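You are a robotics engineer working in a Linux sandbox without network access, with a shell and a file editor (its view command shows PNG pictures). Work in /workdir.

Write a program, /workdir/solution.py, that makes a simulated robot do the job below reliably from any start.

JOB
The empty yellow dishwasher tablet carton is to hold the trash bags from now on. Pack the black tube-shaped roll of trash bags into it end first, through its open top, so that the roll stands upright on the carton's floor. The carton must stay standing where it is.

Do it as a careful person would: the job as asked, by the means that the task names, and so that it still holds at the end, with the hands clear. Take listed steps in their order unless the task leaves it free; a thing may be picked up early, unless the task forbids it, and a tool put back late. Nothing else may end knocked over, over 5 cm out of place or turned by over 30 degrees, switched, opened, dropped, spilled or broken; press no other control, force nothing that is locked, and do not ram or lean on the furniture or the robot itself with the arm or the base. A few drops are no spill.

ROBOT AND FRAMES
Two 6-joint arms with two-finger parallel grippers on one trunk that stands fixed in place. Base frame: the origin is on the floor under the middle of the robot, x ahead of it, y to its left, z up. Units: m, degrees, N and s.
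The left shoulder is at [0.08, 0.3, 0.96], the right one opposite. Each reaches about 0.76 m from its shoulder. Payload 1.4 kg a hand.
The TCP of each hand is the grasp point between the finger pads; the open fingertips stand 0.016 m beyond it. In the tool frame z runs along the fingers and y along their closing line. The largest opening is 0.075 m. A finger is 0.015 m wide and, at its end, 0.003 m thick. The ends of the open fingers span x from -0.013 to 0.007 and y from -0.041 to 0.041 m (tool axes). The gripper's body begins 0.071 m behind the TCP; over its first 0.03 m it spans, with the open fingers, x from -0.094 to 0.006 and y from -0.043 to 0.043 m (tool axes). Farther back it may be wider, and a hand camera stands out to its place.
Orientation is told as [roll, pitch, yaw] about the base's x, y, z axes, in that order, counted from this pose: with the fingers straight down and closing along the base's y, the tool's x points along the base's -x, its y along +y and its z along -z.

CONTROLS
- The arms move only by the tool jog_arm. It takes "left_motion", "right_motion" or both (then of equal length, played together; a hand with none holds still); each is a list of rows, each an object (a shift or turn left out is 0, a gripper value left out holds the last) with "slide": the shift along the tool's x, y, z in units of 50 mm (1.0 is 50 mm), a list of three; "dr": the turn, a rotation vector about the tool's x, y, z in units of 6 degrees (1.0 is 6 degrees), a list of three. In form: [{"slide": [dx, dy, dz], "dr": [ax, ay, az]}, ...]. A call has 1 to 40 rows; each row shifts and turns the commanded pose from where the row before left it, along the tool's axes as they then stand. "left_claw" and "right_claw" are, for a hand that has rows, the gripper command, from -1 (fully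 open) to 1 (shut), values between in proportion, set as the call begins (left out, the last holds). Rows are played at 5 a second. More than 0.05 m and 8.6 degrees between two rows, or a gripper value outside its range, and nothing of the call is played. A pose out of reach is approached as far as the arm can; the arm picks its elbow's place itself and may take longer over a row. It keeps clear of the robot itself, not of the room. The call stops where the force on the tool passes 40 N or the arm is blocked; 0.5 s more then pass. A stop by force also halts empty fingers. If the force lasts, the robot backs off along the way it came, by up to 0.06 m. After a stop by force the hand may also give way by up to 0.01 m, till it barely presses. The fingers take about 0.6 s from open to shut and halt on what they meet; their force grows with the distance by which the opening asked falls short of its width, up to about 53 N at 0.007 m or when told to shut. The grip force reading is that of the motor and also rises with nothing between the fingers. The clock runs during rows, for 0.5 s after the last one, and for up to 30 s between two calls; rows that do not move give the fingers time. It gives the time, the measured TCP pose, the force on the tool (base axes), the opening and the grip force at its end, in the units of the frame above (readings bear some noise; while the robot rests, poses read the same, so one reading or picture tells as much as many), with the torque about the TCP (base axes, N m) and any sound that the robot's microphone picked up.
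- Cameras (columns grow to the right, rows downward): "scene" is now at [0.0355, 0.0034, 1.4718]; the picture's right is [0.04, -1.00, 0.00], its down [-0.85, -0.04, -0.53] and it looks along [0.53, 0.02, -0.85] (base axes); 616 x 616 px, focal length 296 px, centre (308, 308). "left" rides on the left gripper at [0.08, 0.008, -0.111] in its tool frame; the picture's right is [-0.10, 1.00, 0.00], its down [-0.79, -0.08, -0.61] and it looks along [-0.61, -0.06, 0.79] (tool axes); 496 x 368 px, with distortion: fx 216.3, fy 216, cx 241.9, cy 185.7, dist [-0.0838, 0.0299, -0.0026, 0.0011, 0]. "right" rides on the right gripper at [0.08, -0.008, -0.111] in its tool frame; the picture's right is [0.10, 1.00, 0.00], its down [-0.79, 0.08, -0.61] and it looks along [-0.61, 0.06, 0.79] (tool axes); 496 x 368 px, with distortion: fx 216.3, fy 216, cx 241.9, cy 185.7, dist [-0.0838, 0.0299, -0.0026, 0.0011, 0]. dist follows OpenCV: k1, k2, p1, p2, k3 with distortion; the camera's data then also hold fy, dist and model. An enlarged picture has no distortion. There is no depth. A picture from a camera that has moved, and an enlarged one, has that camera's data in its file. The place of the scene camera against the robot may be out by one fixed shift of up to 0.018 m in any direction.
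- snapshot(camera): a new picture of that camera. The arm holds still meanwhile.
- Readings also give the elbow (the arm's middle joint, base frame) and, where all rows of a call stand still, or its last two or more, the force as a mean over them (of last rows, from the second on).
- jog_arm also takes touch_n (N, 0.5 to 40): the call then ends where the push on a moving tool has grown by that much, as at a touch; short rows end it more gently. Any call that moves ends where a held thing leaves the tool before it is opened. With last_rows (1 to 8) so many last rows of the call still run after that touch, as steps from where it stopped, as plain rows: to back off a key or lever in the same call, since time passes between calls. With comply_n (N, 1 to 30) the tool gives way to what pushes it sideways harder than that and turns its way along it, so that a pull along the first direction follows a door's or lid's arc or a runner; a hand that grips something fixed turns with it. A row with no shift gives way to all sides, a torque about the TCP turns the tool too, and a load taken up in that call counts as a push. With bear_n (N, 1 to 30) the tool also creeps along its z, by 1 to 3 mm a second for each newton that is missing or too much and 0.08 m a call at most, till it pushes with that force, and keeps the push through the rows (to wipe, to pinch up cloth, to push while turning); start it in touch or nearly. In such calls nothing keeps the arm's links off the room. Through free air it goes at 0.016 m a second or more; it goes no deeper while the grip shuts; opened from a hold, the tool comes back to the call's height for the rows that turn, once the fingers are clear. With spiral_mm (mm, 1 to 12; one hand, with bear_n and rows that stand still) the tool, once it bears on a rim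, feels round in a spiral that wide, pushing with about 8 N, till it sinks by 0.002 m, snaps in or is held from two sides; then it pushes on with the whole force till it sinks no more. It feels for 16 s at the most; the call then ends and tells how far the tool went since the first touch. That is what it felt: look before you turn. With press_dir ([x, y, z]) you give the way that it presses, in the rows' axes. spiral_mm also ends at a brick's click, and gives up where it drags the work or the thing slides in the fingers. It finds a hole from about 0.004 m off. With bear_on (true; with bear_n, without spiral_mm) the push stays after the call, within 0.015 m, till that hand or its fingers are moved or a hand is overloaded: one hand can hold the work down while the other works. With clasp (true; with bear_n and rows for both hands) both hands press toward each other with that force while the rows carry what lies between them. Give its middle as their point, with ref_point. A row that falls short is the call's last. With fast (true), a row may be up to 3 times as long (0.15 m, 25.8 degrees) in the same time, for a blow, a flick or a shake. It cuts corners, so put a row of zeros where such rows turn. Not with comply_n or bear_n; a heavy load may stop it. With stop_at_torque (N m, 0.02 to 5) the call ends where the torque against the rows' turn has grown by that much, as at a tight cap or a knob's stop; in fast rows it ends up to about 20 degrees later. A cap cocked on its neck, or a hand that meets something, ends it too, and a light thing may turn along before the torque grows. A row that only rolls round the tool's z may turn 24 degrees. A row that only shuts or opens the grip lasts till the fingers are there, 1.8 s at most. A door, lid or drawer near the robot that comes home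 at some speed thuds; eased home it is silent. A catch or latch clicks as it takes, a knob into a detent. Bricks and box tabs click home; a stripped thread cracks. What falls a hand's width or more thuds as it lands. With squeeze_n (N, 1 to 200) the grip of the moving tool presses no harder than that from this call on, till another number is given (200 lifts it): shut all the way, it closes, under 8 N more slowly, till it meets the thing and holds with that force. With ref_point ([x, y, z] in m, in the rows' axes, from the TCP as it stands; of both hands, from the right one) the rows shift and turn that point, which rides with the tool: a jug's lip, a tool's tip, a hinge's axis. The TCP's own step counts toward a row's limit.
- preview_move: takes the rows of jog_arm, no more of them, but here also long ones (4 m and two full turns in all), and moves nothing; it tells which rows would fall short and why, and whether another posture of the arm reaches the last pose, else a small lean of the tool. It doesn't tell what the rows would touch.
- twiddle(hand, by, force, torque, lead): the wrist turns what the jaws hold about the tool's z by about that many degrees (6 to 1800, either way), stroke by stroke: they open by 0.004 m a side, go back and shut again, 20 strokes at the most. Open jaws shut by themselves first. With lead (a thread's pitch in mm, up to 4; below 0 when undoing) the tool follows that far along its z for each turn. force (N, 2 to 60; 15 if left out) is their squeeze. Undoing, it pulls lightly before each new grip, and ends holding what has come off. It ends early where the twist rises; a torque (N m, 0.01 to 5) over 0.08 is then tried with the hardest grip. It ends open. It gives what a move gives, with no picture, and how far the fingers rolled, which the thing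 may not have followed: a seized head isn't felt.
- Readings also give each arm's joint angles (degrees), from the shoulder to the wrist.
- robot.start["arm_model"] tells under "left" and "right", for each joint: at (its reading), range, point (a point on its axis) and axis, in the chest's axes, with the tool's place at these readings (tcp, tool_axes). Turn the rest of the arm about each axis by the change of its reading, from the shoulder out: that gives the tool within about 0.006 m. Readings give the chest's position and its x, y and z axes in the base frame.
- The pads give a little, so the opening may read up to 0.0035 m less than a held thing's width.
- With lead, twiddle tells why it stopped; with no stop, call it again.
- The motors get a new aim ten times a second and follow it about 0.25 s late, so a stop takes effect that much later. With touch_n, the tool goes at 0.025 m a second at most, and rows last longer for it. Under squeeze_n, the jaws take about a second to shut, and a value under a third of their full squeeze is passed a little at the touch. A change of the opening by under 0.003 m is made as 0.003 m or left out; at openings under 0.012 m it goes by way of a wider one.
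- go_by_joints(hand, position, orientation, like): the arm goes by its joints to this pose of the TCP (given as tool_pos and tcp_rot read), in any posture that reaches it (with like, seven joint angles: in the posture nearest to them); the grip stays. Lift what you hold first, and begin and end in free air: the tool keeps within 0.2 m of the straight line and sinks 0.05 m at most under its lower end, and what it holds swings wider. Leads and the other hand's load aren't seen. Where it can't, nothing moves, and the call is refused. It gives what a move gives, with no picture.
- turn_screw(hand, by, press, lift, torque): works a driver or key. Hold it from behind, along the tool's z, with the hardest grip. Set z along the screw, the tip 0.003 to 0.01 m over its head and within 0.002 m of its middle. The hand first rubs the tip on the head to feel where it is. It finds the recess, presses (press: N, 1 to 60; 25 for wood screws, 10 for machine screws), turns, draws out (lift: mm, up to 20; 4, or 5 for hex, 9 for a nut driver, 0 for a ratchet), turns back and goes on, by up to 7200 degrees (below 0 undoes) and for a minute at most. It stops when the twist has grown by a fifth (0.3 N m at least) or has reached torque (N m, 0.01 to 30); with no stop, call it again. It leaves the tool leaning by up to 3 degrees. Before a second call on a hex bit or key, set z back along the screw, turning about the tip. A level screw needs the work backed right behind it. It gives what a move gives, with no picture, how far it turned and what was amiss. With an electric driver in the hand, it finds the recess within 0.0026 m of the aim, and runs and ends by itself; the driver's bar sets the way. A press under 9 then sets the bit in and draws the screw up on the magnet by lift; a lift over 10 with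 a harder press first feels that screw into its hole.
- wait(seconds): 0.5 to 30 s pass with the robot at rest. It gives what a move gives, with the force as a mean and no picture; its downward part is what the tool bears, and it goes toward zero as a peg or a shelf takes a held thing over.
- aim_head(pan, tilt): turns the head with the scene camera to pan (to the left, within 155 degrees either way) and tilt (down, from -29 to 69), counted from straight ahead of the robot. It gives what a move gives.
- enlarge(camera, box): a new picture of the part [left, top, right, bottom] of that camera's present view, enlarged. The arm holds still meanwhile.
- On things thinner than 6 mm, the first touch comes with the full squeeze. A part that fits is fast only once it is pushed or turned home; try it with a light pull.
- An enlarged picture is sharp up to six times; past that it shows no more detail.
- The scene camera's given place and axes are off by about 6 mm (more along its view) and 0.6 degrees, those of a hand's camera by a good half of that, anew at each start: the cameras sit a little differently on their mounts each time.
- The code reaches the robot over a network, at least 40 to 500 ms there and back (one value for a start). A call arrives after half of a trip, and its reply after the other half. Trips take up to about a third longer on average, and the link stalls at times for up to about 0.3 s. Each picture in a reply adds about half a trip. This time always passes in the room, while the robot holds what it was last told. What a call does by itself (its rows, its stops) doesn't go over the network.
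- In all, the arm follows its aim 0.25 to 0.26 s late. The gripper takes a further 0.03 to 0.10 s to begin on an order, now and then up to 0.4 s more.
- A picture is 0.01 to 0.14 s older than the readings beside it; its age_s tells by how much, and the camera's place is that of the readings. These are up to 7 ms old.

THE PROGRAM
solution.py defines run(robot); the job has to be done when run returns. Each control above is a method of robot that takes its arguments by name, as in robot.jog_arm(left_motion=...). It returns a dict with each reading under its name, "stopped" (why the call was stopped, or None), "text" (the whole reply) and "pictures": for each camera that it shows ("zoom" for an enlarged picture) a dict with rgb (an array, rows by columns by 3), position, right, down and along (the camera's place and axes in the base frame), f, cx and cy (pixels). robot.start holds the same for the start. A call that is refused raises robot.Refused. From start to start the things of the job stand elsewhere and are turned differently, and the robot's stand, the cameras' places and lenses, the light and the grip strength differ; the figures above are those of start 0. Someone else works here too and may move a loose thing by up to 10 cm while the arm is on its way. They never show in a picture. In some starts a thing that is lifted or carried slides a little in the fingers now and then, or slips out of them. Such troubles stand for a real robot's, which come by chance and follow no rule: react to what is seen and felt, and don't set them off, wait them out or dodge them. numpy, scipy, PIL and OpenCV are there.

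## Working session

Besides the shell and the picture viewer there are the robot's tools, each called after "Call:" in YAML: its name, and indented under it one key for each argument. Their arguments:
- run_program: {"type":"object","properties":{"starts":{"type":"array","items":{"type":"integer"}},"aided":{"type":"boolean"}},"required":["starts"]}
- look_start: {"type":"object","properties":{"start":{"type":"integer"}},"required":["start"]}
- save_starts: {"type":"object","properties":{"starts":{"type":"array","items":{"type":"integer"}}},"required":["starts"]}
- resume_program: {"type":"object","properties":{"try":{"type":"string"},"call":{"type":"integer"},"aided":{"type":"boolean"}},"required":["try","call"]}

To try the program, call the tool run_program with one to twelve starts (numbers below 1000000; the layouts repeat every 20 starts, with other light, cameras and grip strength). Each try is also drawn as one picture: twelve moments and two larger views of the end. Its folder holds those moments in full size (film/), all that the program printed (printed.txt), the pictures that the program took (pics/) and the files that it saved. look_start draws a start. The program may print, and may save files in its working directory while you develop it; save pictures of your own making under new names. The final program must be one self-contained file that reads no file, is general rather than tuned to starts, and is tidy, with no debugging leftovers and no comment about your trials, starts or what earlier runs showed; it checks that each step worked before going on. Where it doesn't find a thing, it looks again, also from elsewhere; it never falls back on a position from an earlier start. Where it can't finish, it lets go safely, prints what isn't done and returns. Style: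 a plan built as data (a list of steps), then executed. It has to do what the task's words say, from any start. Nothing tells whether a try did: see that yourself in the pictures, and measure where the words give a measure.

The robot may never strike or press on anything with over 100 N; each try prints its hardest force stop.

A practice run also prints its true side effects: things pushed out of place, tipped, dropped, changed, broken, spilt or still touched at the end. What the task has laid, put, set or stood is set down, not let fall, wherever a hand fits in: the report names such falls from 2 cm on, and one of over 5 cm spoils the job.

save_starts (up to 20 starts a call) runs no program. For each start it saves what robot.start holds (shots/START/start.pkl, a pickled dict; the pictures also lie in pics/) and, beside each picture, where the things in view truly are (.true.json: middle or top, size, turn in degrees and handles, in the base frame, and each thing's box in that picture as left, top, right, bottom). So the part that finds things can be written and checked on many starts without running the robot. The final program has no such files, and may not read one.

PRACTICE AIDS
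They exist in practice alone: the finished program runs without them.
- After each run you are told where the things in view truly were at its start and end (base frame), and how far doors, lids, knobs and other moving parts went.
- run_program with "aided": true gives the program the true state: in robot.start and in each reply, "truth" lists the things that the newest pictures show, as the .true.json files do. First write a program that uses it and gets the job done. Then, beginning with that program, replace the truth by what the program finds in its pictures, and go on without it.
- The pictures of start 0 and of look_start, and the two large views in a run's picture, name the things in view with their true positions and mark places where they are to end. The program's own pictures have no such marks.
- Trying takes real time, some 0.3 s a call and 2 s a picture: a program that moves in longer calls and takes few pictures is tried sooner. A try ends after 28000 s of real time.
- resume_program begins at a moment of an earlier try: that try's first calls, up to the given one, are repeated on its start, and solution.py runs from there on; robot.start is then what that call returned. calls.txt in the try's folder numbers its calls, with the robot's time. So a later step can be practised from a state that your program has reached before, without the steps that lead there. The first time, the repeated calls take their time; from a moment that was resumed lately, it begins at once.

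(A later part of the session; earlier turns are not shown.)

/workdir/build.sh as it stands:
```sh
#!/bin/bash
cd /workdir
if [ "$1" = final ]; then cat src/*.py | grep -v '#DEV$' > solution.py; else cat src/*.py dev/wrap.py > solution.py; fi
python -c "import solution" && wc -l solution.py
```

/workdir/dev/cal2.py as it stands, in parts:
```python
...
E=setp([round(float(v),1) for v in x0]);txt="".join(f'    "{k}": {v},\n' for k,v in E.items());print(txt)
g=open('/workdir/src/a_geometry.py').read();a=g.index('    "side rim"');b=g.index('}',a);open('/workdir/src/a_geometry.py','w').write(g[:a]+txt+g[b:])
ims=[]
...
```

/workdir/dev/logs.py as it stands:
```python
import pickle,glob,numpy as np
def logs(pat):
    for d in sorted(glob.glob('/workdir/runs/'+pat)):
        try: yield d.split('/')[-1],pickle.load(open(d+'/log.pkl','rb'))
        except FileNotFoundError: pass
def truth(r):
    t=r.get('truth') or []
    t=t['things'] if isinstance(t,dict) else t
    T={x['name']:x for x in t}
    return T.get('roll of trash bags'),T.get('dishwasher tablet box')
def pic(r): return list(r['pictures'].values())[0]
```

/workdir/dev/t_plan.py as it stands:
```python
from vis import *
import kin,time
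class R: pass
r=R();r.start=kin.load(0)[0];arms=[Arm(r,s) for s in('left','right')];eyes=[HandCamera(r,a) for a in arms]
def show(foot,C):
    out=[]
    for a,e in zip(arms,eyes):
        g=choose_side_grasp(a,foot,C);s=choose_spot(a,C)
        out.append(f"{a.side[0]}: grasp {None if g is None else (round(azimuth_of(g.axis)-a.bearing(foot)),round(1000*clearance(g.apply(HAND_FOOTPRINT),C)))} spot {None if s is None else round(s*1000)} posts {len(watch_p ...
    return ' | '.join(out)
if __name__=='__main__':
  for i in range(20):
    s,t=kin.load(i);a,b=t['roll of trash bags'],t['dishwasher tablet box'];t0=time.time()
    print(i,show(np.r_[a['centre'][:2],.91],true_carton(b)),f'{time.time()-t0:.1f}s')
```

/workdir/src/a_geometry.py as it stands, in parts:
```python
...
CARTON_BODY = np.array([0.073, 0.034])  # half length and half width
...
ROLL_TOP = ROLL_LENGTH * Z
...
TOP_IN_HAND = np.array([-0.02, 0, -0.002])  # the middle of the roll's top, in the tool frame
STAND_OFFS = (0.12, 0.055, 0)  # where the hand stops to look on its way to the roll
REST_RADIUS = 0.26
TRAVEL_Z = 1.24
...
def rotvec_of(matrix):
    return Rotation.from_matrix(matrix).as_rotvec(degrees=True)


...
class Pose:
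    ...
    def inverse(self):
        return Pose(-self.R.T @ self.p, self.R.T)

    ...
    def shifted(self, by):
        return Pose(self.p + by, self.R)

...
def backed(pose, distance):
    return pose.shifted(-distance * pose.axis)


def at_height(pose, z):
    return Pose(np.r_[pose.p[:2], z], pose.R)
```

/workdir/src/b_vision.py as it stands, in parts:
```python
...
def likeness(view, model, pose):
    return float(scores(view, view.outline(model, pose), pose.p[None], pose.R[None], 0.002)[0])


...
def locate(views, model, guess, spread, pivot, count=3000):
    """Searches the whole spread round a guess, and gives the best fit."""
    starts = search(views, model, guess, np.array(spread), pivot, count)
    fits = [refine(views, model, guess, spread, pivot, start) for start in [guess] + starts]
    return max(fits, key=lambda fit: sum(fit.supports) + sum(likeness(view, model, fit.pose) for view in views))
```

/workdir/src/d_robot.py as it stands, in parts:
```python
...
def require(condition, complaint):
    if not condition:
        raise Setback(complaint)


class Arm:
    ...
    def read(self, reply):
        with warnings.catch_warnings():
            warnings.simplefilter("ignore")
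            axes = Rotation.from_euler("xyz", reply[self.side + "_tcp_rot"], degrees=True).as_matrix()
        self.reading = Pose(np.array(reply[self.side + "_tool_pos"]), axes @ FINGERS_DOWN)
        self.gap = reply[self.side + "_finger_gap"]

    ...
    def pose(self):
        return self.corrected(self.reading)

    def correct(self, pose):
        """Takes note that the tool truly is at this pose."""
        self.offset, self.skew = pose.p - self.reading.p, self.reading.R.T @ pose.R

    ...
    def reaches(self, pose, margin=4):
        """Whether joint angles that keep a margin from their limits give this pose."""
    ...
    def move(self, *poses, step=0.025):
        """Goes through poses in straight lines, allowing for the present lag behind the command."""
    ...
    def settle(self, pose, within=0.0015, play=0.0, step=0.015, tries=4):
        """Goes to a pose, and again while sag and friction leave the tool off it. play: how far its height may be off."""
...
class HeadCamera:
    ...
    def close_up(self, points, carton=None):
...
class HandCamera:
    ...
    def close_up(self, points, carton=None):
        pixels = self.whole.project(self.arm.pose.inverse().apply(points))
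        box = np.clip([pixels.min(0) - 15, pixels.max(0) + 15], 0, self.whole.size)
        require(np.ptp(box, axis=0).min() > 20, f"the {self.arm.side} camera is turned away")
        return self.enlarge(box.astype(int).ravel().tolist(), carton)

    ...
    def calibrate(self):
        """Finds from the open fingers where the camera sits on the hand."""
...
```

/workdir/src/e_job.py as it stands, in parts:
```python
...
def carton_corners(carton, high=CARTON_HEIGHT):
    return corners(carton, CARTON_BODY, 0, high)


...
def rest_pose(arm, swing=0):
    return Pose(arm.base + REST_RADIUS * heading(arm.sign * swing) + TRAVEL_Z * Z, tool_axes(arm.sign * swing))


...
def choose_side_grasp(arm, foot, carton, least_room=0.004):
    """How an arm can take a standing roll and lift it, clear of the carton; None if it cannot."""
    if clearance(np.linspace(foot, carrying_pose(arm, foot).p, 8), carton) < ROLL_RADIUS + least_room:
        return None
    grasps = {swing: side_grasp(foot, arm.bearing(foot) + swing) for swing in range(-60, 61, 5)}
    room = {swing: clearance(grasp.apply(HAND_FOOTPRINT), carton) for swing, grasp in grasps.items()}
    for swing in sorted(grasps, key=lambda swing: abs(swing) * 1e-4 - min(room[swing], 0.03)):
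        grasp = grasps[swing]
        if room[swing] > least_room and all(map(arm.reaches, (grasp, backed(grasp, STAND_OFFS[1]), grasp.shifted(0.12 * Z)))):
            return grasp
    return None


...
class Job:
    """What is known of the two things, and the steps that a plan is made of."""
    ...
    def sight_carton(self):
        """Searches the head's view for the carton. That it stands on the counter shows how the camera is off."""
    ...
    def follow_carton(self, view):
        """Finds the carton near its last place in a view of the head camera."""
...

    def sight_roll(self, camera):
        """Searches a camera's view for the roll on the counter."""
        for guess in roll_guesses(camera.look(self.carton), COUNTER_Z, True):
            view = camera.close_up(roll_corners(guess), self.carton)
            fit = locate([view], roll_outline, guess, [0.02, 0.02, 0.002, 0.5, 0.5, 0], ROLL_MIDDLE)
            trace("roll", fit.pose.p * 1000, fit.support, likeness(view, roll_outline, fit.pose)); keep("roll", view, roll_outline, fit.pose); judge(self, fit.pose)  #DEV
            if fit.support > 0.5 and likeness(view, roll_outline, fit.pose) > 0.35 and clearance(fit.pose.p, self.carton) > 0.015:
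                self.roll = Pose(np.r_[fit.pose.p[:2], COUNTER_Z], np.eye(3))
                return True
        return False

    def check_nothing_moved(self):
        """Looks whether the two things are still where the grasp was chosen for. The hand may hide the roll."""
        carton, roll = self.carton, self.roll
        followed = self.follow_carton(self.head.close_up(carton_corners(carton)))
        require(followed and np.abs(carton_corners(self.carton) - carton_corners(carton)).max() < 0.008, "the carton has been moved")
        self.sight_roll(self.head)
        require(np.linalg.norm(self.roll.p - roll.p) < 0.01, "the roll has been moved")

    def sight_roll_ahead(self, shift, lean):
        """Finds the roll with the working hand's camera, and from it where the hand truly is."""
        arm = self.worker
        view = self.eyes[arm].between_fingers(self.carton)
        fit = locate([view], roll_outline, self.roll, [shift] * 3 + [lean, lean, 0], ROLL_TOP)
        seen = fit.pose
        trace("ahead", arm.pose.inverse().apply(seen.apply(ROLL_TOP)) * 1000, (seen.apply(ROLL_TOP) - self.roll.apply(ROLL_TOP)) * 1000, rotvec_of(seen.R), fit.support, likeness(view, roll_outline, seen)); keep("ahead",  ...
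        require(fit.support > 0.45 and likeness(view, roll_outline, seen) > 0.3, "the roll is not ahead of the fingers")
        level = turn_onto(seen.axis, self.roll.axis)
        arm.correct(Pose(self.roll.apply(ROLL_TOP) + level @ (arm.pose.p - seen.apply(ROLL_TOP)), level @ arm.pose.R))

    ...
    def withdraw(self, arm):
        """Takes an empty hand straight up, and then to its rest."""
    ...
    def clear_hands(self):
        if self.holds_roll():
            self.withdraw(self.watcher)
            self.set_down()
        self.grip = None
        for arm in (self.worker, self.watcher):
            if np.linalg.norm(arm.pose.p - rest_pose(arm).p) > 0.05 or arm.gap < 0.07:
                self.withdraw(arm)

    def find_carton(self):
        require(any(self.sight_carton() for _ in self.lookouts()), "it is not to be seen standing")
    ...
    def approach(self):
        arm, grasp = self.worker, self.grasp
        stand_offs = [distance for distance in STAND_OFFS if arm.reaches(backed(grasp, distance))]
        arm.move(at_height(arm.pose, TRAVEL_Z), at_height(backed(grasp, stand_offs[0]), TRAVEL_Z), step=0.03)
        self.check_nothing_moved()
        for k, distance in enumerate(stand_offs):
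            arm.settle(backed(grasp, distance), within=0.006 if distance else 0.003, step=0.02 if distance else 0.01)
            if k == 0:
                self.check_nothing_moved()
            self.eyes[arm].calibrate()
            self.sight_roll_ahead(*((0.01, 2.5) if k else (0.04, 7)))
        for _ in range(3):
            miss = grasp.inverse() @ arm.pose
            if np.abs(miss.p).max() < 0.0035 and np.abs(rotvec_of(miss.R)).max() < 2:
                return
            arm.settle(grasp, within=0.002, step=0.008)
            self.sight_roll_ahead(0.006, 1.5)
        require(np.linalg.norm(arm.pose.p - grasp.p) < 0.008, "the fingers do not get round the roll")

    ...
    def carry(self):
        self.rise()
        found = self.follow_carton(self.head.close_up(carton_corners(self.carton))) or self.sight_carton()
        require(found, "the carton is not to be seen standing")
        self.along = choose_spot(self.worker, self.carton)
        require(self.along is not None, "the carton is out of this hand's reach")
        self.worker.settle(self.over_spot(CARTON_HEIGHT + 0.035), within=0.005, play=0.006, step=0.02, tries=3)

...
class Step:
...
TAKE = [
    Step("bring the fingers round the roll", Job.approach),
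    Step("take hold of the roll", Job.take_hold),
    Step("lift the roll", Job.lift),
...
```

```bash
cd /workdir && cat dev/vis.py dev/kept.py dev/summ.py && cat runs/008_start303/out.txt | head -80
```

```text
import glob
for _f in sorted(glob.glob('/workdir/src/*.py')): exec(compile(open(_f).read(),_f,'exec'))
from logs import *
from PIL import Image
np.set_printoptions(precision=1,suppress=True,linewidth=170)
def draw(picture,view,model,pose,edges=None,size=None):
    im=picture['rgb'].copy()
    o=model(pose.inverse().apply(view.pose.p))
    for p in view.project(pose.apply(o.points)):
        if np.abs(p).max()<5000: cv2.circle(im,(int(p[0]*4-2),int(p[1]*4-2)),6,(255,0,255),-1,shift=2)
    if edges is not None:
        for p,m in zip(edges.pixels,edges.misses(pose)): cv2.circle(im,(int(p[0]*4-2),int(p[1]*4-2)),6,(0,255,0) if abs(m)<.001 else (0,160,255),-1,shift=2)
    im=Image.fromarray(im)
    return im.resize((size,int(size*im.height/im.width)),Image.LANCZOS) if size else im
def sheet(ims,cols,path='/tmp/a.png'):
    w=max(i.width for i in ims);h=max(i.height for i in ims)
    W=Image.new('RGB',(cols*w,h*((len(ims)+cols-1)//cols)))
    for k,i in enumerate(ims): W.paste(i,(k%cols*w,k//cols*h))
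    W.save(path)
def true_carton(b): return Pose(np.array([*b['centre'][:2],.91]),turn(b['yaw']*Z))
from functools import partial
def tool_of(r,h='left'): return Pose(np.array(r[h+'_tool_pos']),Rotation.from_euler('xyz',r[h+'_tcp_rot'],degrees=True).as_matrix()@FINGERS_DOWN)
def undist(p):
    K=np.array([[p['f'],0,p['cx']-.5],[0,p['fy'],p['cy']-.5],[0,0,1]]);K2=np.array([[400,0,319.5],[0,400,359.5],[0,0,1]])
    m=cv2.initUndistortRectifyMap(K,np.array(p['dist']),None,K2,(640,480),cv2.CV_32FC1)
    return {**p,'rgb':cv2.remap(p['rgb'],*m,cv2.INTER_CUBIC),'f':400,'cx':320,'cy':360}
import sys,pickle,cv2,numpy as np
from PIL import Image,ImageDraw
def load(run): return pickle.load(open(f'/workdir/runs/{run}/dev.pkl','rb'))
def picture(LOG,i):
    p=list(LOG[i][2]['pictures'].values())[0];return {**p,'rgb':cv2.imdecode(p['rgb'],1)}
def tile(LOG,k,size,name=''):
    im=picture(LOG,k['call'])['rgb'].copy()
    for p in k['pixels']: cv2.circle(im,(int(p[0]*4-2),int(p[1]*4-2)),6,(255,0,255),-1,shift=2)
    im=Image.fromarray(im);im.thumbnail((size,size),Image.LANCZOS);ImageDraw.Draw(im).text((3,3),f"{name} {k['call']+1} {k['tag']}",fill=(0,255,0));return im
def sheet(ims,cols,path='/tmp/a.png'):
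    w=max(i.width for i in ims);h=max(i.height for i in ims)
    W=Image.new('RGB',(cols*w,h*((len(ims)+cols-1)//cols)))
    for k,i in enumerate(ims): W.paste(i,(k%cols*w,k//cols*h))
    W.save(path)
if __name__=='__main__':
    size,cols=int(sys.argv[1]),int(sys.argv[2]);ims=[]
    for a in sys.argv[3:]:
        run,sel=a.split(':');sel=sel.split(',');LOG,KEPT=load(run)
        hit=[k for k in KEPT if k['tag'] in sel or str(k['call']+1) in sel]
        hit+=[dict(call=int(s)-1,pixels=[],tag='') for s in sel if s.isdigit() and not any(k['call']+1==int(s) for k in KEPT)]
        ims+=[tile(LOG,k,size,run) for k in hit]
    sheet(ims,cols)
import sys,glob,re,numpy as np
def nums(s): return [float(x) for x in re.findall(r'-?\d+\.?\d*',s)]
for d in sorted(glob.glob('/workdir/runs/'+sys.argv[1])):
    try: L=open(d+'/out.txt').read().split('\n')
    except FileNotFoundError: continue
    grips=[(nums(l)[1],nums(l)[2]) for l in L if '  grip [' in l]
    ch=[f"{t:.0f}s:{-x:.0f}" for k,(t,x) in enumerate(grips) if k==0 or abs(x-grips[k-1][1])>1.5]
    err=[nums(L[k+1].split('error')[1])[:3] for k,l in enumerate(L) if ' held [' in l and 'error' in L[k+1]]
    held=[l for l in L if ' held [' in l]
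    print(d.split('/')[-1],'grip',*ch,'until',grips[-1][0] if grips else None,'| ahead',sum(' ahead ' in l for l in L),'held',len(held),'sup',min([nums(l)[-2] for l in held] or [0]),min([nums(l)[-1] for l in held] or [0]),
      '| err',*( [np.round(np.mean(err,0),1),np.abs(err).max(0)] if err else []),'|',[l.strip()[9:] for l in L if 'SETBACK' in l])
  0   0.0 == clear the hands
  2   5.9 left move [ 318.5  300.3 1240.1] err [-1.6  0.2  0.1] [-0.   0.3  0.2] lag [-1.6  0.3  0.1] 74.90
  3  10.7 right move [ 319.6 -300.3 1239.5] err [-0.5 -0.4 -0.5] [0.2 0.3 0.2] lag [-0.5 -0.6 -0.4] 74.90
  3  10.7 == find the carton
  6  11.9 carton [541.4 -56.4 913.7] 0.22 0.90
  6  11.9 == find the roll
  8  11.9 roll [439.1 101.9 906.3] 0.69 0.66
  8  11.9 == choose a hand
  8  11.9 hand left 0.00 0.01
  8  11.9 == bring the fingers round the roll
  9  15.4 left move [ 334.6  155.8 1235.3] err [ 0.1 -0.8 -4.7] [-0.3  0.2 -0.3] lag [-1.2  0.3 -4.6] 74.90
 10  15.4   carton moved [-0.  0.  0.] 0.90
 12  15.4 roll [ 506.1 -530.8  909.6] 0.18 0.33
 13  15.4 roll [497.  284.1 910.5] 0.34 0.31
 14  15.4 roll [282.7 329.9 910. ] 0.27 0.13
 15  15.4 roll [503.6 451.5 909.5] 0.17 0.29
 16  19.7 left move [ 335.7  155.8 1086. ] err [ 1.2 -0.8  6. ] [-0.  -0.2 -0.3] lag [-0.  -0.5  1.4] 74.90
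 17  20.7 left move [ 334.8  156.9 1079. ] err [ 0.3  0.3 -1. ] [ 0.3 -0.   0. ] lag [ 0.3 -0.1  0.4] 74.90
 18  20.7   carton moved [ 0. -0.  0.] 0.90
 20  20.7 roll [439.1 101.7 906.4] 0.68 0.65
 21  20.7 fingers [-2.6 -0.8  2.7] 0.96
 22  20.7 ahead [-31.7   0.1 133.6] [12.9 -7.   9.4] [ 2.   2.6 -0. ] 0.88 0.73
 23  23.9 left move [ 391.1  126.8 1075.6] err [-1.   0.4 -4.4] [ 0.1 -0.1  0.2] lag [-1.7  0.7 -5.1] 74.90
 24  23.9 ahead [-19.1  -0.4  55.9] [ 0.3 -0.5 -5.8] [-0.3 -0.4 -0. ] 0.88 0.67
 25  26.2 left move [ 440.2  100.2 1080. ] err [-0.6 -0.8 -0. ] [-0.   0.5  0.2] lag [-3.3  0.7 -5.7] 74.90
 26  26.2 ahead [-17.2   1.6  -2. ] [-0.4  1.3 -3.6] [-0.4 -0.8  0. ] 0.92 0.78
 26  26.2 == take hold of the roll
 28  28.6   grip [-16.9  -0.1  -2.1] [-0.2 -1.3] 0.86
 28  28.6 == lift the roll
 29  31.9 left move [ 443.6   98.6 1266.1] err [  3.4  -1.5 -18.9] [-0.1  3.5  0.1] lag [  0.5   0.  -25.3] 50.60
 30  33.1 left move [ 441.1   99.9 1286.3] err [ 0.9 -0.2  1.3] [ 0.2 -0.2  0.1] lag [  1.2  -0.1 -24.1] 50.60
 31  33.1   grip [-16.8  -0.1  -2.1] [-0.2 -1.3] 0.80
 31  33.1 == carry the roll over the carton
 32  33.1   carton moved [0.1 0.  0. ] 0.90
 32  33.1 SETBACK carry the roll over the carton the carton is out of this hand's reach
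 32  33.1 == clear the hands
 34  35.8 right move [ 320.3 -300.6 1239.5] err [ 0.2 -0.7 -0.5] [ 0.1  0.2 -0. ] lag [ 0.1 -1.  -2.1] 74.90
 35  37.8 left move [ 443.2   99.2 1208.5] err [ 2.5 -1.8 -4.6] [-0.2  1.3  0.2] lag [  3.1  -1.7 -28.6] 50.60
 36  37.8   grip [-16.9  -0.1  -2.1] [-0.2 -1.3] 0.80
 37  40.2 left move [ 437.   101.6 1115.3] err [-3.7  0.6  2.2] [ 0.2 -0.  -0.1] lag [ -0.9  -1.1 -27.2] 50.60
 38  43.0 left move [ 439.5  101.5 1085.2] err [-1.2  0.5 17.1] [-0. -3. -0.] lag [ -2.1  -0.5 -10.1] 50.60
 40  46.4 left move [ 441.1  100.  1128.7] err [ 0.2 -1.6 -2.3] [ 0.2 -0.6 -0. ] lag [-0.5 -2.  -6.6] 74.60
 41  49.6 left move [ 319.8  301.4 1249.3] err [-0.3  1.3  9.3] [-0.5 -1.   0.1] lag [-0.3 -0.6  2.7] 74.60
 41  49.6 == find the carton
 44  50.7 carton [541.4 -56.4 910. ] 0.01 0.90
 44  50.7 == find the roll
 46  50.7 roll [ 506.1 -528.5  909.7] 0.20 0.32
 47  50.7 roll [444.1  97.2 907.6] 0.73 0.66
 47  50.7 == choose a hand
 47  50.7 hand right 0.00 0.02
 47  50.7 == bring the fingers round the roll
 48  55.5 right move [ 360.8   10.5 1237.5] err [-1.2 -1.9 -2.5] [-0.1 -0.   0. ] lag [-0.4 -2.5 -4.6] 74.90
 49  55.5   carton moved [-0.4  1.2  0. ] 0.43
 49  55.5 SETBACK bring the fingers round the roll the carton has been moved
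 49  55.5 == clear the hands
 51  60.1 right move [ 325.3 -298.3 1244.5] err [5.2 1.6 4.5] [-0.1 -0.7 -0.3] lag [3.1 0.6 0. ] 74.90
 51  60.1 == find the carton
 54  61.1 carton [541.4 -56.4 910. ] 0.00 0.91
 54  61.1 == find the roll
 56  61.1 roll [ 524.1 -536.2  908.9] 0.29 0.32
 57  61.1 roll [444.   97.1 907.7] 0.73 0.66
 57  61.1 == choose a hand
 57  61.1 hand right 0.00 0.02
 57  61.1 == bring the fingers round the roll
 58  66.1 right move [ 360.2    7.9 1236.8] err [-1.8 -4.4 -3.2] [0.7 0.7 0.2] lag [-0.1 -1.8 -3.2] 74.90
 59  66.1   carton moved [ 0.1 -0.2  0. ] 0.45
 59  66.1 SETBACK bring the fingers round the roll the carton has been moved
 59  66.1 == clear the hands
 61  70.6 right move [ 322.9 -299.4 1245.5] err [2.8 0.5 5.5] [-0.7 -0.9 -0.2] lag [ 1.4 -0.6  3.1] 74.90
 61  70.6 == find the carton
 64  71.7 carton [541.4 -56.4 910. ] 0.00 0.90
 64  71.7 == find the roll
 66  71.7 roll [ 513.2 -534.   909.9] 0.29 0.36
 67  71.7 roll [444.   97.1 907.7] 0.72 0.66
 67  71.7 == choose a hand
 67  71.7 hand right 0.00 0.02
 67  71.7 == bring the fingers round the roll
 68  76.6 right move [ 362.3    6.5 1232.6] err [ 0.3 -5.8 -7.4] [0.9 0.9 0.3] lag [ 1.7 -5.2 -4.4] 74.90
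 69  76.6   carton moved [ 0.1 -0.4 -0. ] 0.47
 69  76.6 SETBACK bring the fingers round the roll the carton has been moved
```

```bash
cd /workdir && cat runs/008_start300/out.txt | head -120; cat runs/008_start300/printed.txt
```

```text
  0   0.0 == clear the hands
  2   5.4 left move [ 318.7  299.4 1241. ] err [-1.2 -0.6  1. ] [-0.   0.2  0.1] lag [-1.2 -0.4  1.1] 75.10
  3   9.9 right move [ 319.3 -299.5 1240. ] err [-0.6  0.5  0. ] [-0.   0.4  0.1] lag [-0.6  0.6  0.1] 75.10
  3   9.9 == find the carton
  6  11.2 carton [438.9  13.  907.9] 0.55 0.98
  6  11.2 == find the roll
  8  11.2 roll [ 518.4 -562.2  910.6] 0.32 0.32
  9  11.2 roll [545.2 529.6 908.8] 0.36 0.32
 10  11.2 roll [505.1 608.  909. ] 0.29 0.19
 11  11.2 roll [446.5 145.9 907.1] 0.69 0.63
 11  11.2 == choose a hand
 11  11.2 hand left -49.79 -0.02
 11  11.2 == bring the fingers round the roll
 12  18.7 left move [ 430.3  197.6 1237.5] err [ 0.4  1.3 -2.5] [-0.7  0.1 -0. ] lag [-0.3  2.4 -1.4] 75.10
 13  18.7   carton moved [-0. -0.  0.] 0.98
 15  18.7 roll [ 518.  -561.3  910.9] 0.32 0.32
 16  18.7 roll [772.  495.2 908.3] 0.40 0.33
 17  18.7 roll [446.5 146.  907.1] 0.68 0.62
 18  23.7 left move [ 430.5  194.7 1085.2] err [ 0.6 -1.6  5.2] [ 0.6 -0.2  0.6] lag [0.3 0.8 3.8] 75.10
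 19  23.7   carton moved [ 0. -0.  0.] 0.98
 21  23.7 roll [ 518.8 -562.4  910. ] 0.26 0.32
 22  23.7 roll [446.4 145.9 907.2] 0.73 0.62
 23  23.7 fingers [ 4.4  0.4 -4.8] 0.91
 24  23.7 ahead [-58.5 -18.   92.1] [ -6.3 -43.9  43. ] [-4.1 -5.   0. ] 0.45 0.55
 25  29.6 left move [ 445.1  144.8 1076.7] err [-2.   0.8 -3.3] [ 0.6  0.2 -0.5] lag [-2.5  2.3 -0.5] 75.10
 26  30.7 left move [ 448.7  143.4 1077.1] err [ 1.6 -0.6 -2.9] [-0.4  0.2 -0.5] lag [-0.9  1.6 -3.4] 75.10
 27  31.8 left move [ 448.5  143.3 1081.1] err [ 1.4 -0.7  1.1] [-0.1 -0.3  0. ] lag [ 0.5  0.9 -2.3] 75.10
 28  31.8 ahead [-25.4 -10.3 -11.4] [-12.    6.    5.7] [ 1.4 -1.9  0. ] 0.51 0.63
 29  33.6 left move [ 449.2  140.4 1084.2] err [ 2.1 -3.6  4.2] [ 0.3 -0.2  0.4] lag [ 2.2 -1.7  1.3] 75.10
 30  34.7 left move [ 446.4  144.2 1079.1] err [-0.7  0.2 -0.9] [ 0.1  0.3 -0. ] lag [ 1.5 -1.5  0.4] 75.10
 31  34.7 ahead [-18.2   3.8 -12. ] [-0.5 11.8 -3.4] [0.7 2.  0. ] 0.41 0.62
 31  34.7 SETBACK bring the fingers round the roll the roll is not ahead of the fingers
 31  34.7 == clear the hands
 33  40.9 left move [ 317.7  298.9 1242.9] err [-2.2 -1.1  2.9] [ 0.3 -0.8 -0.9] lag [-0.2 -0.1  3.3] 75.10
 33  40.9 == find the carton
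 36  42.1 carton [438.9  13.  910. ] 0.01 0.98
 36  42.1 == find the roll
 38  42.1 roll [ 518.1 -560.7  910.6] 0.28 0.32
 39  42.1 roll [535.8 589.8 909.5] 0.32 0.20
 40  42.1 roll [445.1 144.  907.2] 0.71 0.64
 40  42.1 == choose a hand
 40  42.1 hand left -54.77 -0.02
 40  42.1 == bring the fingers round the roll
 41  49.3 left move [ 433.   196.8 1236.1] err [-0.2  1.2 -3.9] [-1.2  0.3  0.6] lag [-0.4  1.3 -0.6] 75.10
 42  49.3   carton moved [-0. -0.  0.] 0.98
 44  49.3 roll [ 518.1 -560.4  910.6] 0.27 0.31
 45  49.3 roll [710.  482.9 910. ] 0.16 0.32
 46  49.3 roll [445.2 144.1 907. ] 0.73 0.64
 47  54.2 left move [ 435.3  194.8 1085.3] err [ 2.1 -0.8  5.3] [0.5 0.1 1. ] lag [1.8 0.5 4.7] 75.10
 48  55.3 left move [ 433.4  195.3 1077.9] err [ 0.2 -0.3 -2.1] [ 0.3  0.3 -0. ] lag [2.  0.2 2.6] 75.10
 49  55.3   carton moved [ 0. -0.  0.] 0.98
 51  55.3 roll [ 518.2 -560.9  909.8] 0.29 0.31
 52  55.3 roll [445.2 144.3 906.9] 0.68 0.61
 53  55.3 ahead [-20.2  -0.7  70. ] [  2.2 -16.5  -3. ] [ 9.9  2.8 -0. ] 0.63 0.64
 54  59.9 left move [ 443.   141.3 1079.1] err [-2.6 -0.7 -0.9] [ 0.  -0.4 -0.7] lag [-1.   0.2  1. ] 75.10
 55  59.9 ahead [-19.5  12.7  -8.7] [ 7.8  9.5 -2. ] [ 2.2 -0.9  0. ] 0.35 0.62
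 55  59.9 SETBACK bring the fingers round the roll the roll is not ahead of the fingers
 55  59.9 == clear the hands
 57  66.3 left move [ 321.4  301.5 1241.9] err [1.5 1.5 1.9] [ 0.1 -0.4 -0.1] lag [0.9 0.5 2.9] 75.10
 57  66.3 == find the carton
 60  67.5 carton [438.9  13.  910. ] 0.00 0.98
 60  67.5 == find the roll
 62  67.5 roll [ 517.7 -559.2  910.7] 0.29 0.33
 63  67.5 roll [445.2 144.1 906.9] 0.72 0.64
 63  67.5 == choose a hand
 63  67.5 hand left -59.76 -0.02
 63  67.5 == bring the fingers round the roll
 64  74.2 left move [ 438.3  199.9 1235.5] err [ 0.4  3.3 -4.5] [-1.1  1.2 -0.1] lag [ 1.   2.5 -1.7] 75.10
 65  74.2   carton moved [-0.  0.  0.] 0.98
 67  74.2 roll [ 517.8 -559.7  910.5] 0.27 0.31
 68  74.2 roll [445.1 144.  907.2] 0.71 0.63
 69  78.4 left move [ 440.5  195.3 1078.2] err [ 2.6 -1.3 -1.8] [ 0.2  0.1 -0.2] lag [ 3.7  1.2 -3.5] 75.10
 70  78.4   carton moved [ 0. -0.  0.] 0.98
 72  78.4 roll [444.9 144.1 907.3] 0.66 0.61
 73  78.4 ahead [16.4 -4.4 13.4] [ -7.5  38.2 -38.8] [-3.5 -1.1  0. ] 0.75 0.77
 74  81.9 left move [ 444.5  141.4 1083.5] err [-1.  -0.7  3.5] [ 0.5 -0.3  0.3] lag [ 2.3  1.  -0.7] 75.10
 75  83.0 left move [ 444.4  141.5 1082.8] err [-1.1 -0.6  2.8] [ 0.5 -0.3  0.2] lag [1.2 0.5 2.2] 75.10
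 76  84.1 left move [ 444.5  141.8 1079.6] err [-1.  -0.3 -0.4] [ 0.1 -0.3  0. ] lag [0.2 0.2 1.8] 75.10
 77  84.1 ahead [-22.7  -1.3  -5.4] [-2.8  3.8  1.6] [-1.1  0.4 -0. ] 0.73 0.56
 77  84.1 == take hold of the roll
 79  86.7   grip [-26.3  -0.4  -6.3] [ 0.2 -0.9] 0.76
 79  86.7 == lift the roll
 80  91.7 left move [ 450.5  138.2 1264.6] err [  3.9  -1.4 -20.4] [0.2 4.1 0.4] lag [  2.7  -1.3 -24. ] 50.30
 81  93.0 left move [ 446.9  139.6 1285.6] err [ 0.3 -0.   0.6] [-0.1 -0.2  0.3] lag [  2.9  -1.5 -23.5] 50.30
 82  93.0   grip [-25.8  -0.4  -6.3] [ 0.2 -0.9] 0.78
 82  93.0 == carry the roll over the carton
 83  93.0   carton moved [ 0.1 -0.   0. ] 0.98
 84  95.9 left move [ 434.7   24.3 1283.9] err [ 1.8  0.8 -0.2] [-0.4  0.1 -0.1] lag [  3.1  -0.2 -24.5] 50.30
 84  95.9 == bring the other hand's camera alongside
 85 101.2 right move [ 358.4 -124.7 1118.9] err [0.7 0.4 1.5] [-0.2 -0.4  0.5] lag [ 1.1 -0.4  0.3] 75.10
 85 101.2 == line the roll up with the opening
 86 101.2   grip [-26.1  -0.4  -6.3] [ 0.2 -0.9] 0.82
 87 101.2   carton moved [-0.2  0.1 -0. ] 0.91
 88 101.2   watch [ -8.8  -8.4 -27.3] [ 1.9  8.5 -1.2] 0.74
 88 101.2 held [-29.    9.1 199.9] [ 4.1 -4.3] surprise [-1.2 13.5 -9.9] 1 [0.66 0.78]
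 89 104.7 left move [ 435.1   21.1 1259.4] err [ 2.4 -2.4 -5.4] [0.  1.3 0.2] lag [  4.3  -5.  -30.1] 50.30
 90 105.8 left move [ 431.8   23.7 1260.8] err [-0.9  0.2  1.4] [ 0.  -0.   0.1] lag [  3.9  -5.3 -28.5] 50.30
 91 105.8   grip [-25.9  -0.4  -6.3] [ 0.2 -0.9] 0.81
 92 105.8   carton moved [-0.  0. -0.] 0.91
 93 105.8   watch [ 0.4 -0.1  1.1] [-0.2  0.5 -0.3] 0.73
 93 105.8 held [-18.7  -3.6 186. ] [ 0.  -0.3] surprise [-2.2 -2.5 -0. ] 1 [0.63 0.79]
 94 108.5 left move [ 432.8   24.8 1260.3] err [ 0.   1.2 -0.7] [-0.1 -0.1  0.3] lag [  3.   -3.6 -30. ] 50.30
 95 108.5   grip [-25.9  -0.4  -6.3] [ 0.2 -0.9] 0.81
 96 108.5   carton moved [ 0. -0. -0.] 0.92
 97 108.5   watch [-0.6 -0.  -0.9] [ 0.3 -0.5  0.3] 0.74
 97 108.5 held [-18.9   2.1 185.6] [ 0.1 -0.1] surprise [ 1.1 -0.2 -0. ] 1 [0.67 0.83]
 98 111.3 left move [ 433.8   23.7 1260.5] err [ 1.1  0.2 -0.5] [ 0.1  0.1 -0.6] lag [  3.1  -2.7 -31.1] 50.30
 99 111.3   grip [-25.9  -0.4  -6.3] [ 0.2 -0.9] 0.78
100 111.3   carton moved [-0.1  0.  -0. ] 0.92
101 111.3   watch [0.2 0.  0.2] [-0.1  0.1 -0. ] 0.70
101 111.3 held [-18.1  -1.3 186. ] [-0.2  0.6] surprise [-0.4  0.1  0.2] 1 [0.65 0.83]
101 111.3 == lower the roll into the carton
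102 115.0 left move [ 435.1   21.5 1226.7] err [ 2.4 -2.   2.7] [ 0.1 -0.1 -0.4] lag [  4.8  -3.9 -29.2] 50.30
103 115.0   grip [-25.9  -0.4  -6.3] [ 0.2 -0.9] 0.77
104 115.0   carton moved [ 0.1  0.  -0. ] 0.94
105 115.0   watch [-0.1 -0.2  0.1] [ 0. -0.  0.] 0.73
105 115.0 held [-16.   -0.9 152.1] [0.4 0.7] surprise [-0.9  0.9 -0.3] 1 [0.68 0.73]
106 118.9 left move [ 432.9   23.4 1179.3] err [ 0.1 -0.2  0.3] [-0.1  0.1 -0.3] lag [  4.3  -3.6 -29.2] 50.30
107 118.9   grip [-26.   -0.4  -6.3] [ 0.2 -0.9] 0.81
108 118.9   carton moved [ 0.1 -0.  -0. ] 0.93
Could not bring the fingers round the roll: the roll is not ahead of the fingers.
Could not bring the fingers round the roll: the roll is not ahead of the fingers.
Done: the roll stands in the carton.
```

```bash
cd /workdir && python - <<'EOF'
import re
p='src/e_job.py'; s=open(p).read()
def rep(a,b):
    global s
    assert s.count(a)==1,(a,s.count(a)); s=s.replace(a,b)
rep('''key=lambda swing: abs(swing) * 1e-4 - min(room[swing], 0.03)):''','''key=lambda swing: abs(swing) * 1.5e-4 - min(room[swing], 0.02)):''')
rep('''backed(grasp, STAND_OFFS[1]), grasp''','''backed(grasp, STAND_OFFS[-1]), grasp''')
rep('''    def sight_roll(self, camera):''','''    def sight_carton_again(self):
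        return self.follow_carton(self.head.close_up(carton_corners(self.carton))) or self.sight_carton()

    def sight_roll(self, camera):''')
rep('''The hand may hide the roll."""
        carton, roll = self.carton, self.roll
        followed = self.follow_carton(self.head.close_up(carton_corners(carton)))
        require(followed and np.abs(carton_corners(self.carton) - carton_corners(carton)).max() < 0.008, "the carton has been moved")
''','''The hand may hide either."""
        carton, roll = self.carton, self.roll
        self.sight_carton_again()
        swung = CARTON_BODY[0] * abs(self.carton.R[:, 0] @ carton.R[:, 1])
        require(np.linalg.norm(self.carton.p - carton.p) + swung < 0.01, "the carton has been moved")
''')
rep('''        fit = locate([view], roll_outline, self.roll, [shift] * 3 + [lean, lean, 0], ROLL_TOP)
''','''        fit = locate([view], roll_outline, self.roll, [shift] * 3 + [lean, lean, 0], ROLL_TOP, 6000 if shift > 0.02 else 2000)
''')
rep('''require(fit.support > 0.45 and likeness(view, roll_outline, seen) > 0.3, "the roll is not ahead''','''require(fit.support > 0.62 and likeness(view, roll_outline, seen) > 0.3, "the roll is not ahead''')
rep('''        stand_offs = [distance for distance in STAND_OFFS if arm.reaches(backed(grasp, distance))]
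        arm.move(at_height(arm.pose, TRAVEL_Z), at_height(backed(grasp, stand_offs[0]), TRAVEL_Z), step=0.03)
        self.check_nothing_moved()
        for k, distance in enumerate(stand_offs):
            arm.settle(backed(grasp, distance), within=0.006 if distance else 0.003, step=0.02 if distance else 0.01)
            if k == 0:
                self.check_nothing_moved()
            self.eyes[arm].calibrate()
            self.sight_roll_ahead(*((0.01, 2.5) if k else (0.04, 7)))
        for _ in range(3):
            miss = grasp.inverse() @ arm.pose
            if np.abs(miss.p).max() < 0.0035 and np.abs(rotvec_of(miss.R)).max() < 2:
                return
            arm.settle(grasp, within=0.002, step=0.008)
            self.sight_roll_ahead(0.006, 1.5)
''','''        far, near = next(filter(arm.reaches, (backed(grasp, distance) for distance in STAND_OFFS))), backed(grasp, STAND_OFFS[-1])
        arm.move(at_height(arm.pose, TRAVEL_Z), at_height(far, TRAVEL_Z), step=0.03)
        self.check_nothing_moved()
        arm.move(far.shifted(0.025 * Z), step=0.02)
        self.check_nothing_moved()
        self.eyes[arm].calibrate()
        self.sight_roll_ahead(0.04, 7)
        arm.settle(near, within=0.006, step=0.02)
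        self.sight_roll_ahead(0.012, 4)

    def close_in(self):
        arm, grasp = self.worker, self.grasp
        for _ in range(4):
            arm.settle(grasp, within=0.0025, step=0.01)
            self.sight_roll_ahead(0.01, 2.5)
            miss = grasp.inverse() @ arm.pose
            if np.abs(miss.p).max() < 0.0035 and np.abs(rotvec_of(miss.R)).max() < 2:
                return
''')
rep('''        found = self.follow_carton(self.head.close_up(carton_corners(self.carton))) or self.sight_carton()
        require(found, "the carton is not to be seen standing")
''','''        require(self.sight_carton_again(), "the carton is not to be seen standing")
''')
rep('''    Step("bring the fingers round the roll", Job.approach),
''','''    Step("bring the hand in front of the roll", Job.approach),
    Step("bring the fingers round the roll", Job.close_in),
''')
rep('''            if np.linalg.norm(arm.pose.p - rest_pose(arm).p) > 0.05 or arm.gap < 0.07:
                self.withdraw(arm)
''','''            if np.linalg.norm(arm.pose.p - rest_pose(arm).p) > 0.05 or arm.gap < 0.07:
                self.withdraw(arm)
            arm.correct(arm.reading)
''')
open(p,'w').write(s)
p='src/a_geometry.py'; s=open(p).read()
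rep('''STAND_OFFS = (0.12, 0.055, 0)  # where the hand stops to look on its way to the roll''','''STAND_OFFS = (0.12, 0.09, 0.055)  # how far short of the roll the hand may stop to look''')
open(p,'w').write(s)
EOF
./build.sh && cd dev && python t_plan.py
```

```text
1118 solution.py
0 l: grasp (-40, 20) spot 18 posts 4 | r: grasp (-60, 8) spot 0 posts 4 0.2s
1 l: grasp (0, 198) spot 18 posts 4 | r: grasp None spot 0 posts 4 0.6s
2 l: grasp (0, 93) spot -18 posts 4 | r: grasp (-25, 27) spot -4 posts 3 0.2s
3 l: grasp (0, 98) spot -13 posts 4 | r: grasp (0, 52) spot -17 posts 4 0.2s
4 l: grasp (0, 249) spot -15 posts 4 | r: grasp (0, 96) spot -15 posts 4 0.2s
5 l: grasp (-60, 8) spot -12 posts 4 | r: grasp None spot 9 posts 4 0.1s
6 l: grasp (0, 116) spot 5 posts 4 | r: grasp None spot -13 posts 4 0.4s
7 l: grasp (0, 89) spot -4 posts 4 | r: grasp (0, 22) spot 16 posts 3 0.2s
8 l: grasp (0, 57) spot 13 posts 4 | r: grasp (-25, 21) spot 16 posts 4 0.1s
9 l: grasp (0, 153) spot -7 posts 4 | r: grasp None spot 15 posts 3 0.5s
10 l: grasp (0, 172) spot -15 posts 4 | r: grasp None spot 5 posts 4 0.5s
11 l: grasp (0, 92) spot -17 posts 4 | r: grasp (-30, 27) spot 3 posts 3 0.2s
12 l: grasp (0, 109) spot 10 posts 4 | r: grasp (-10, 30) spot 17 posts 4 0.1s
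13 l: grasp (0, 134) spot 0 posts 4 | r: grasp None spot 17 posts 4 0.5s
14 l: grasp (0, 135) spot -16 posts 4 | r: grasp (-10, 20) spot 3 posts 3 0.1s
15 l: grasp (0, 141) spot 17 posts 4 | r: grasp (0, 28) spot 1 posts 4 0.1s
16 l: grasp (0, 59) spot -9 posts 4 | r: grasp (-20, 22) spot -18 posts 4 0.2s
17 l: grasp (0, 160) spot 17 posts 4 | r: grasp None spot 12 posts 4 0.5s
18 l: grasp (0, 133) spot 9 posts 4 | r: grasp (-5, 32) spot -14 posts 1 0.2s
19 l: grasp (0, 190) spot 0 posts 4 | r: grasp None spot -18 posts 3 0.6s
```

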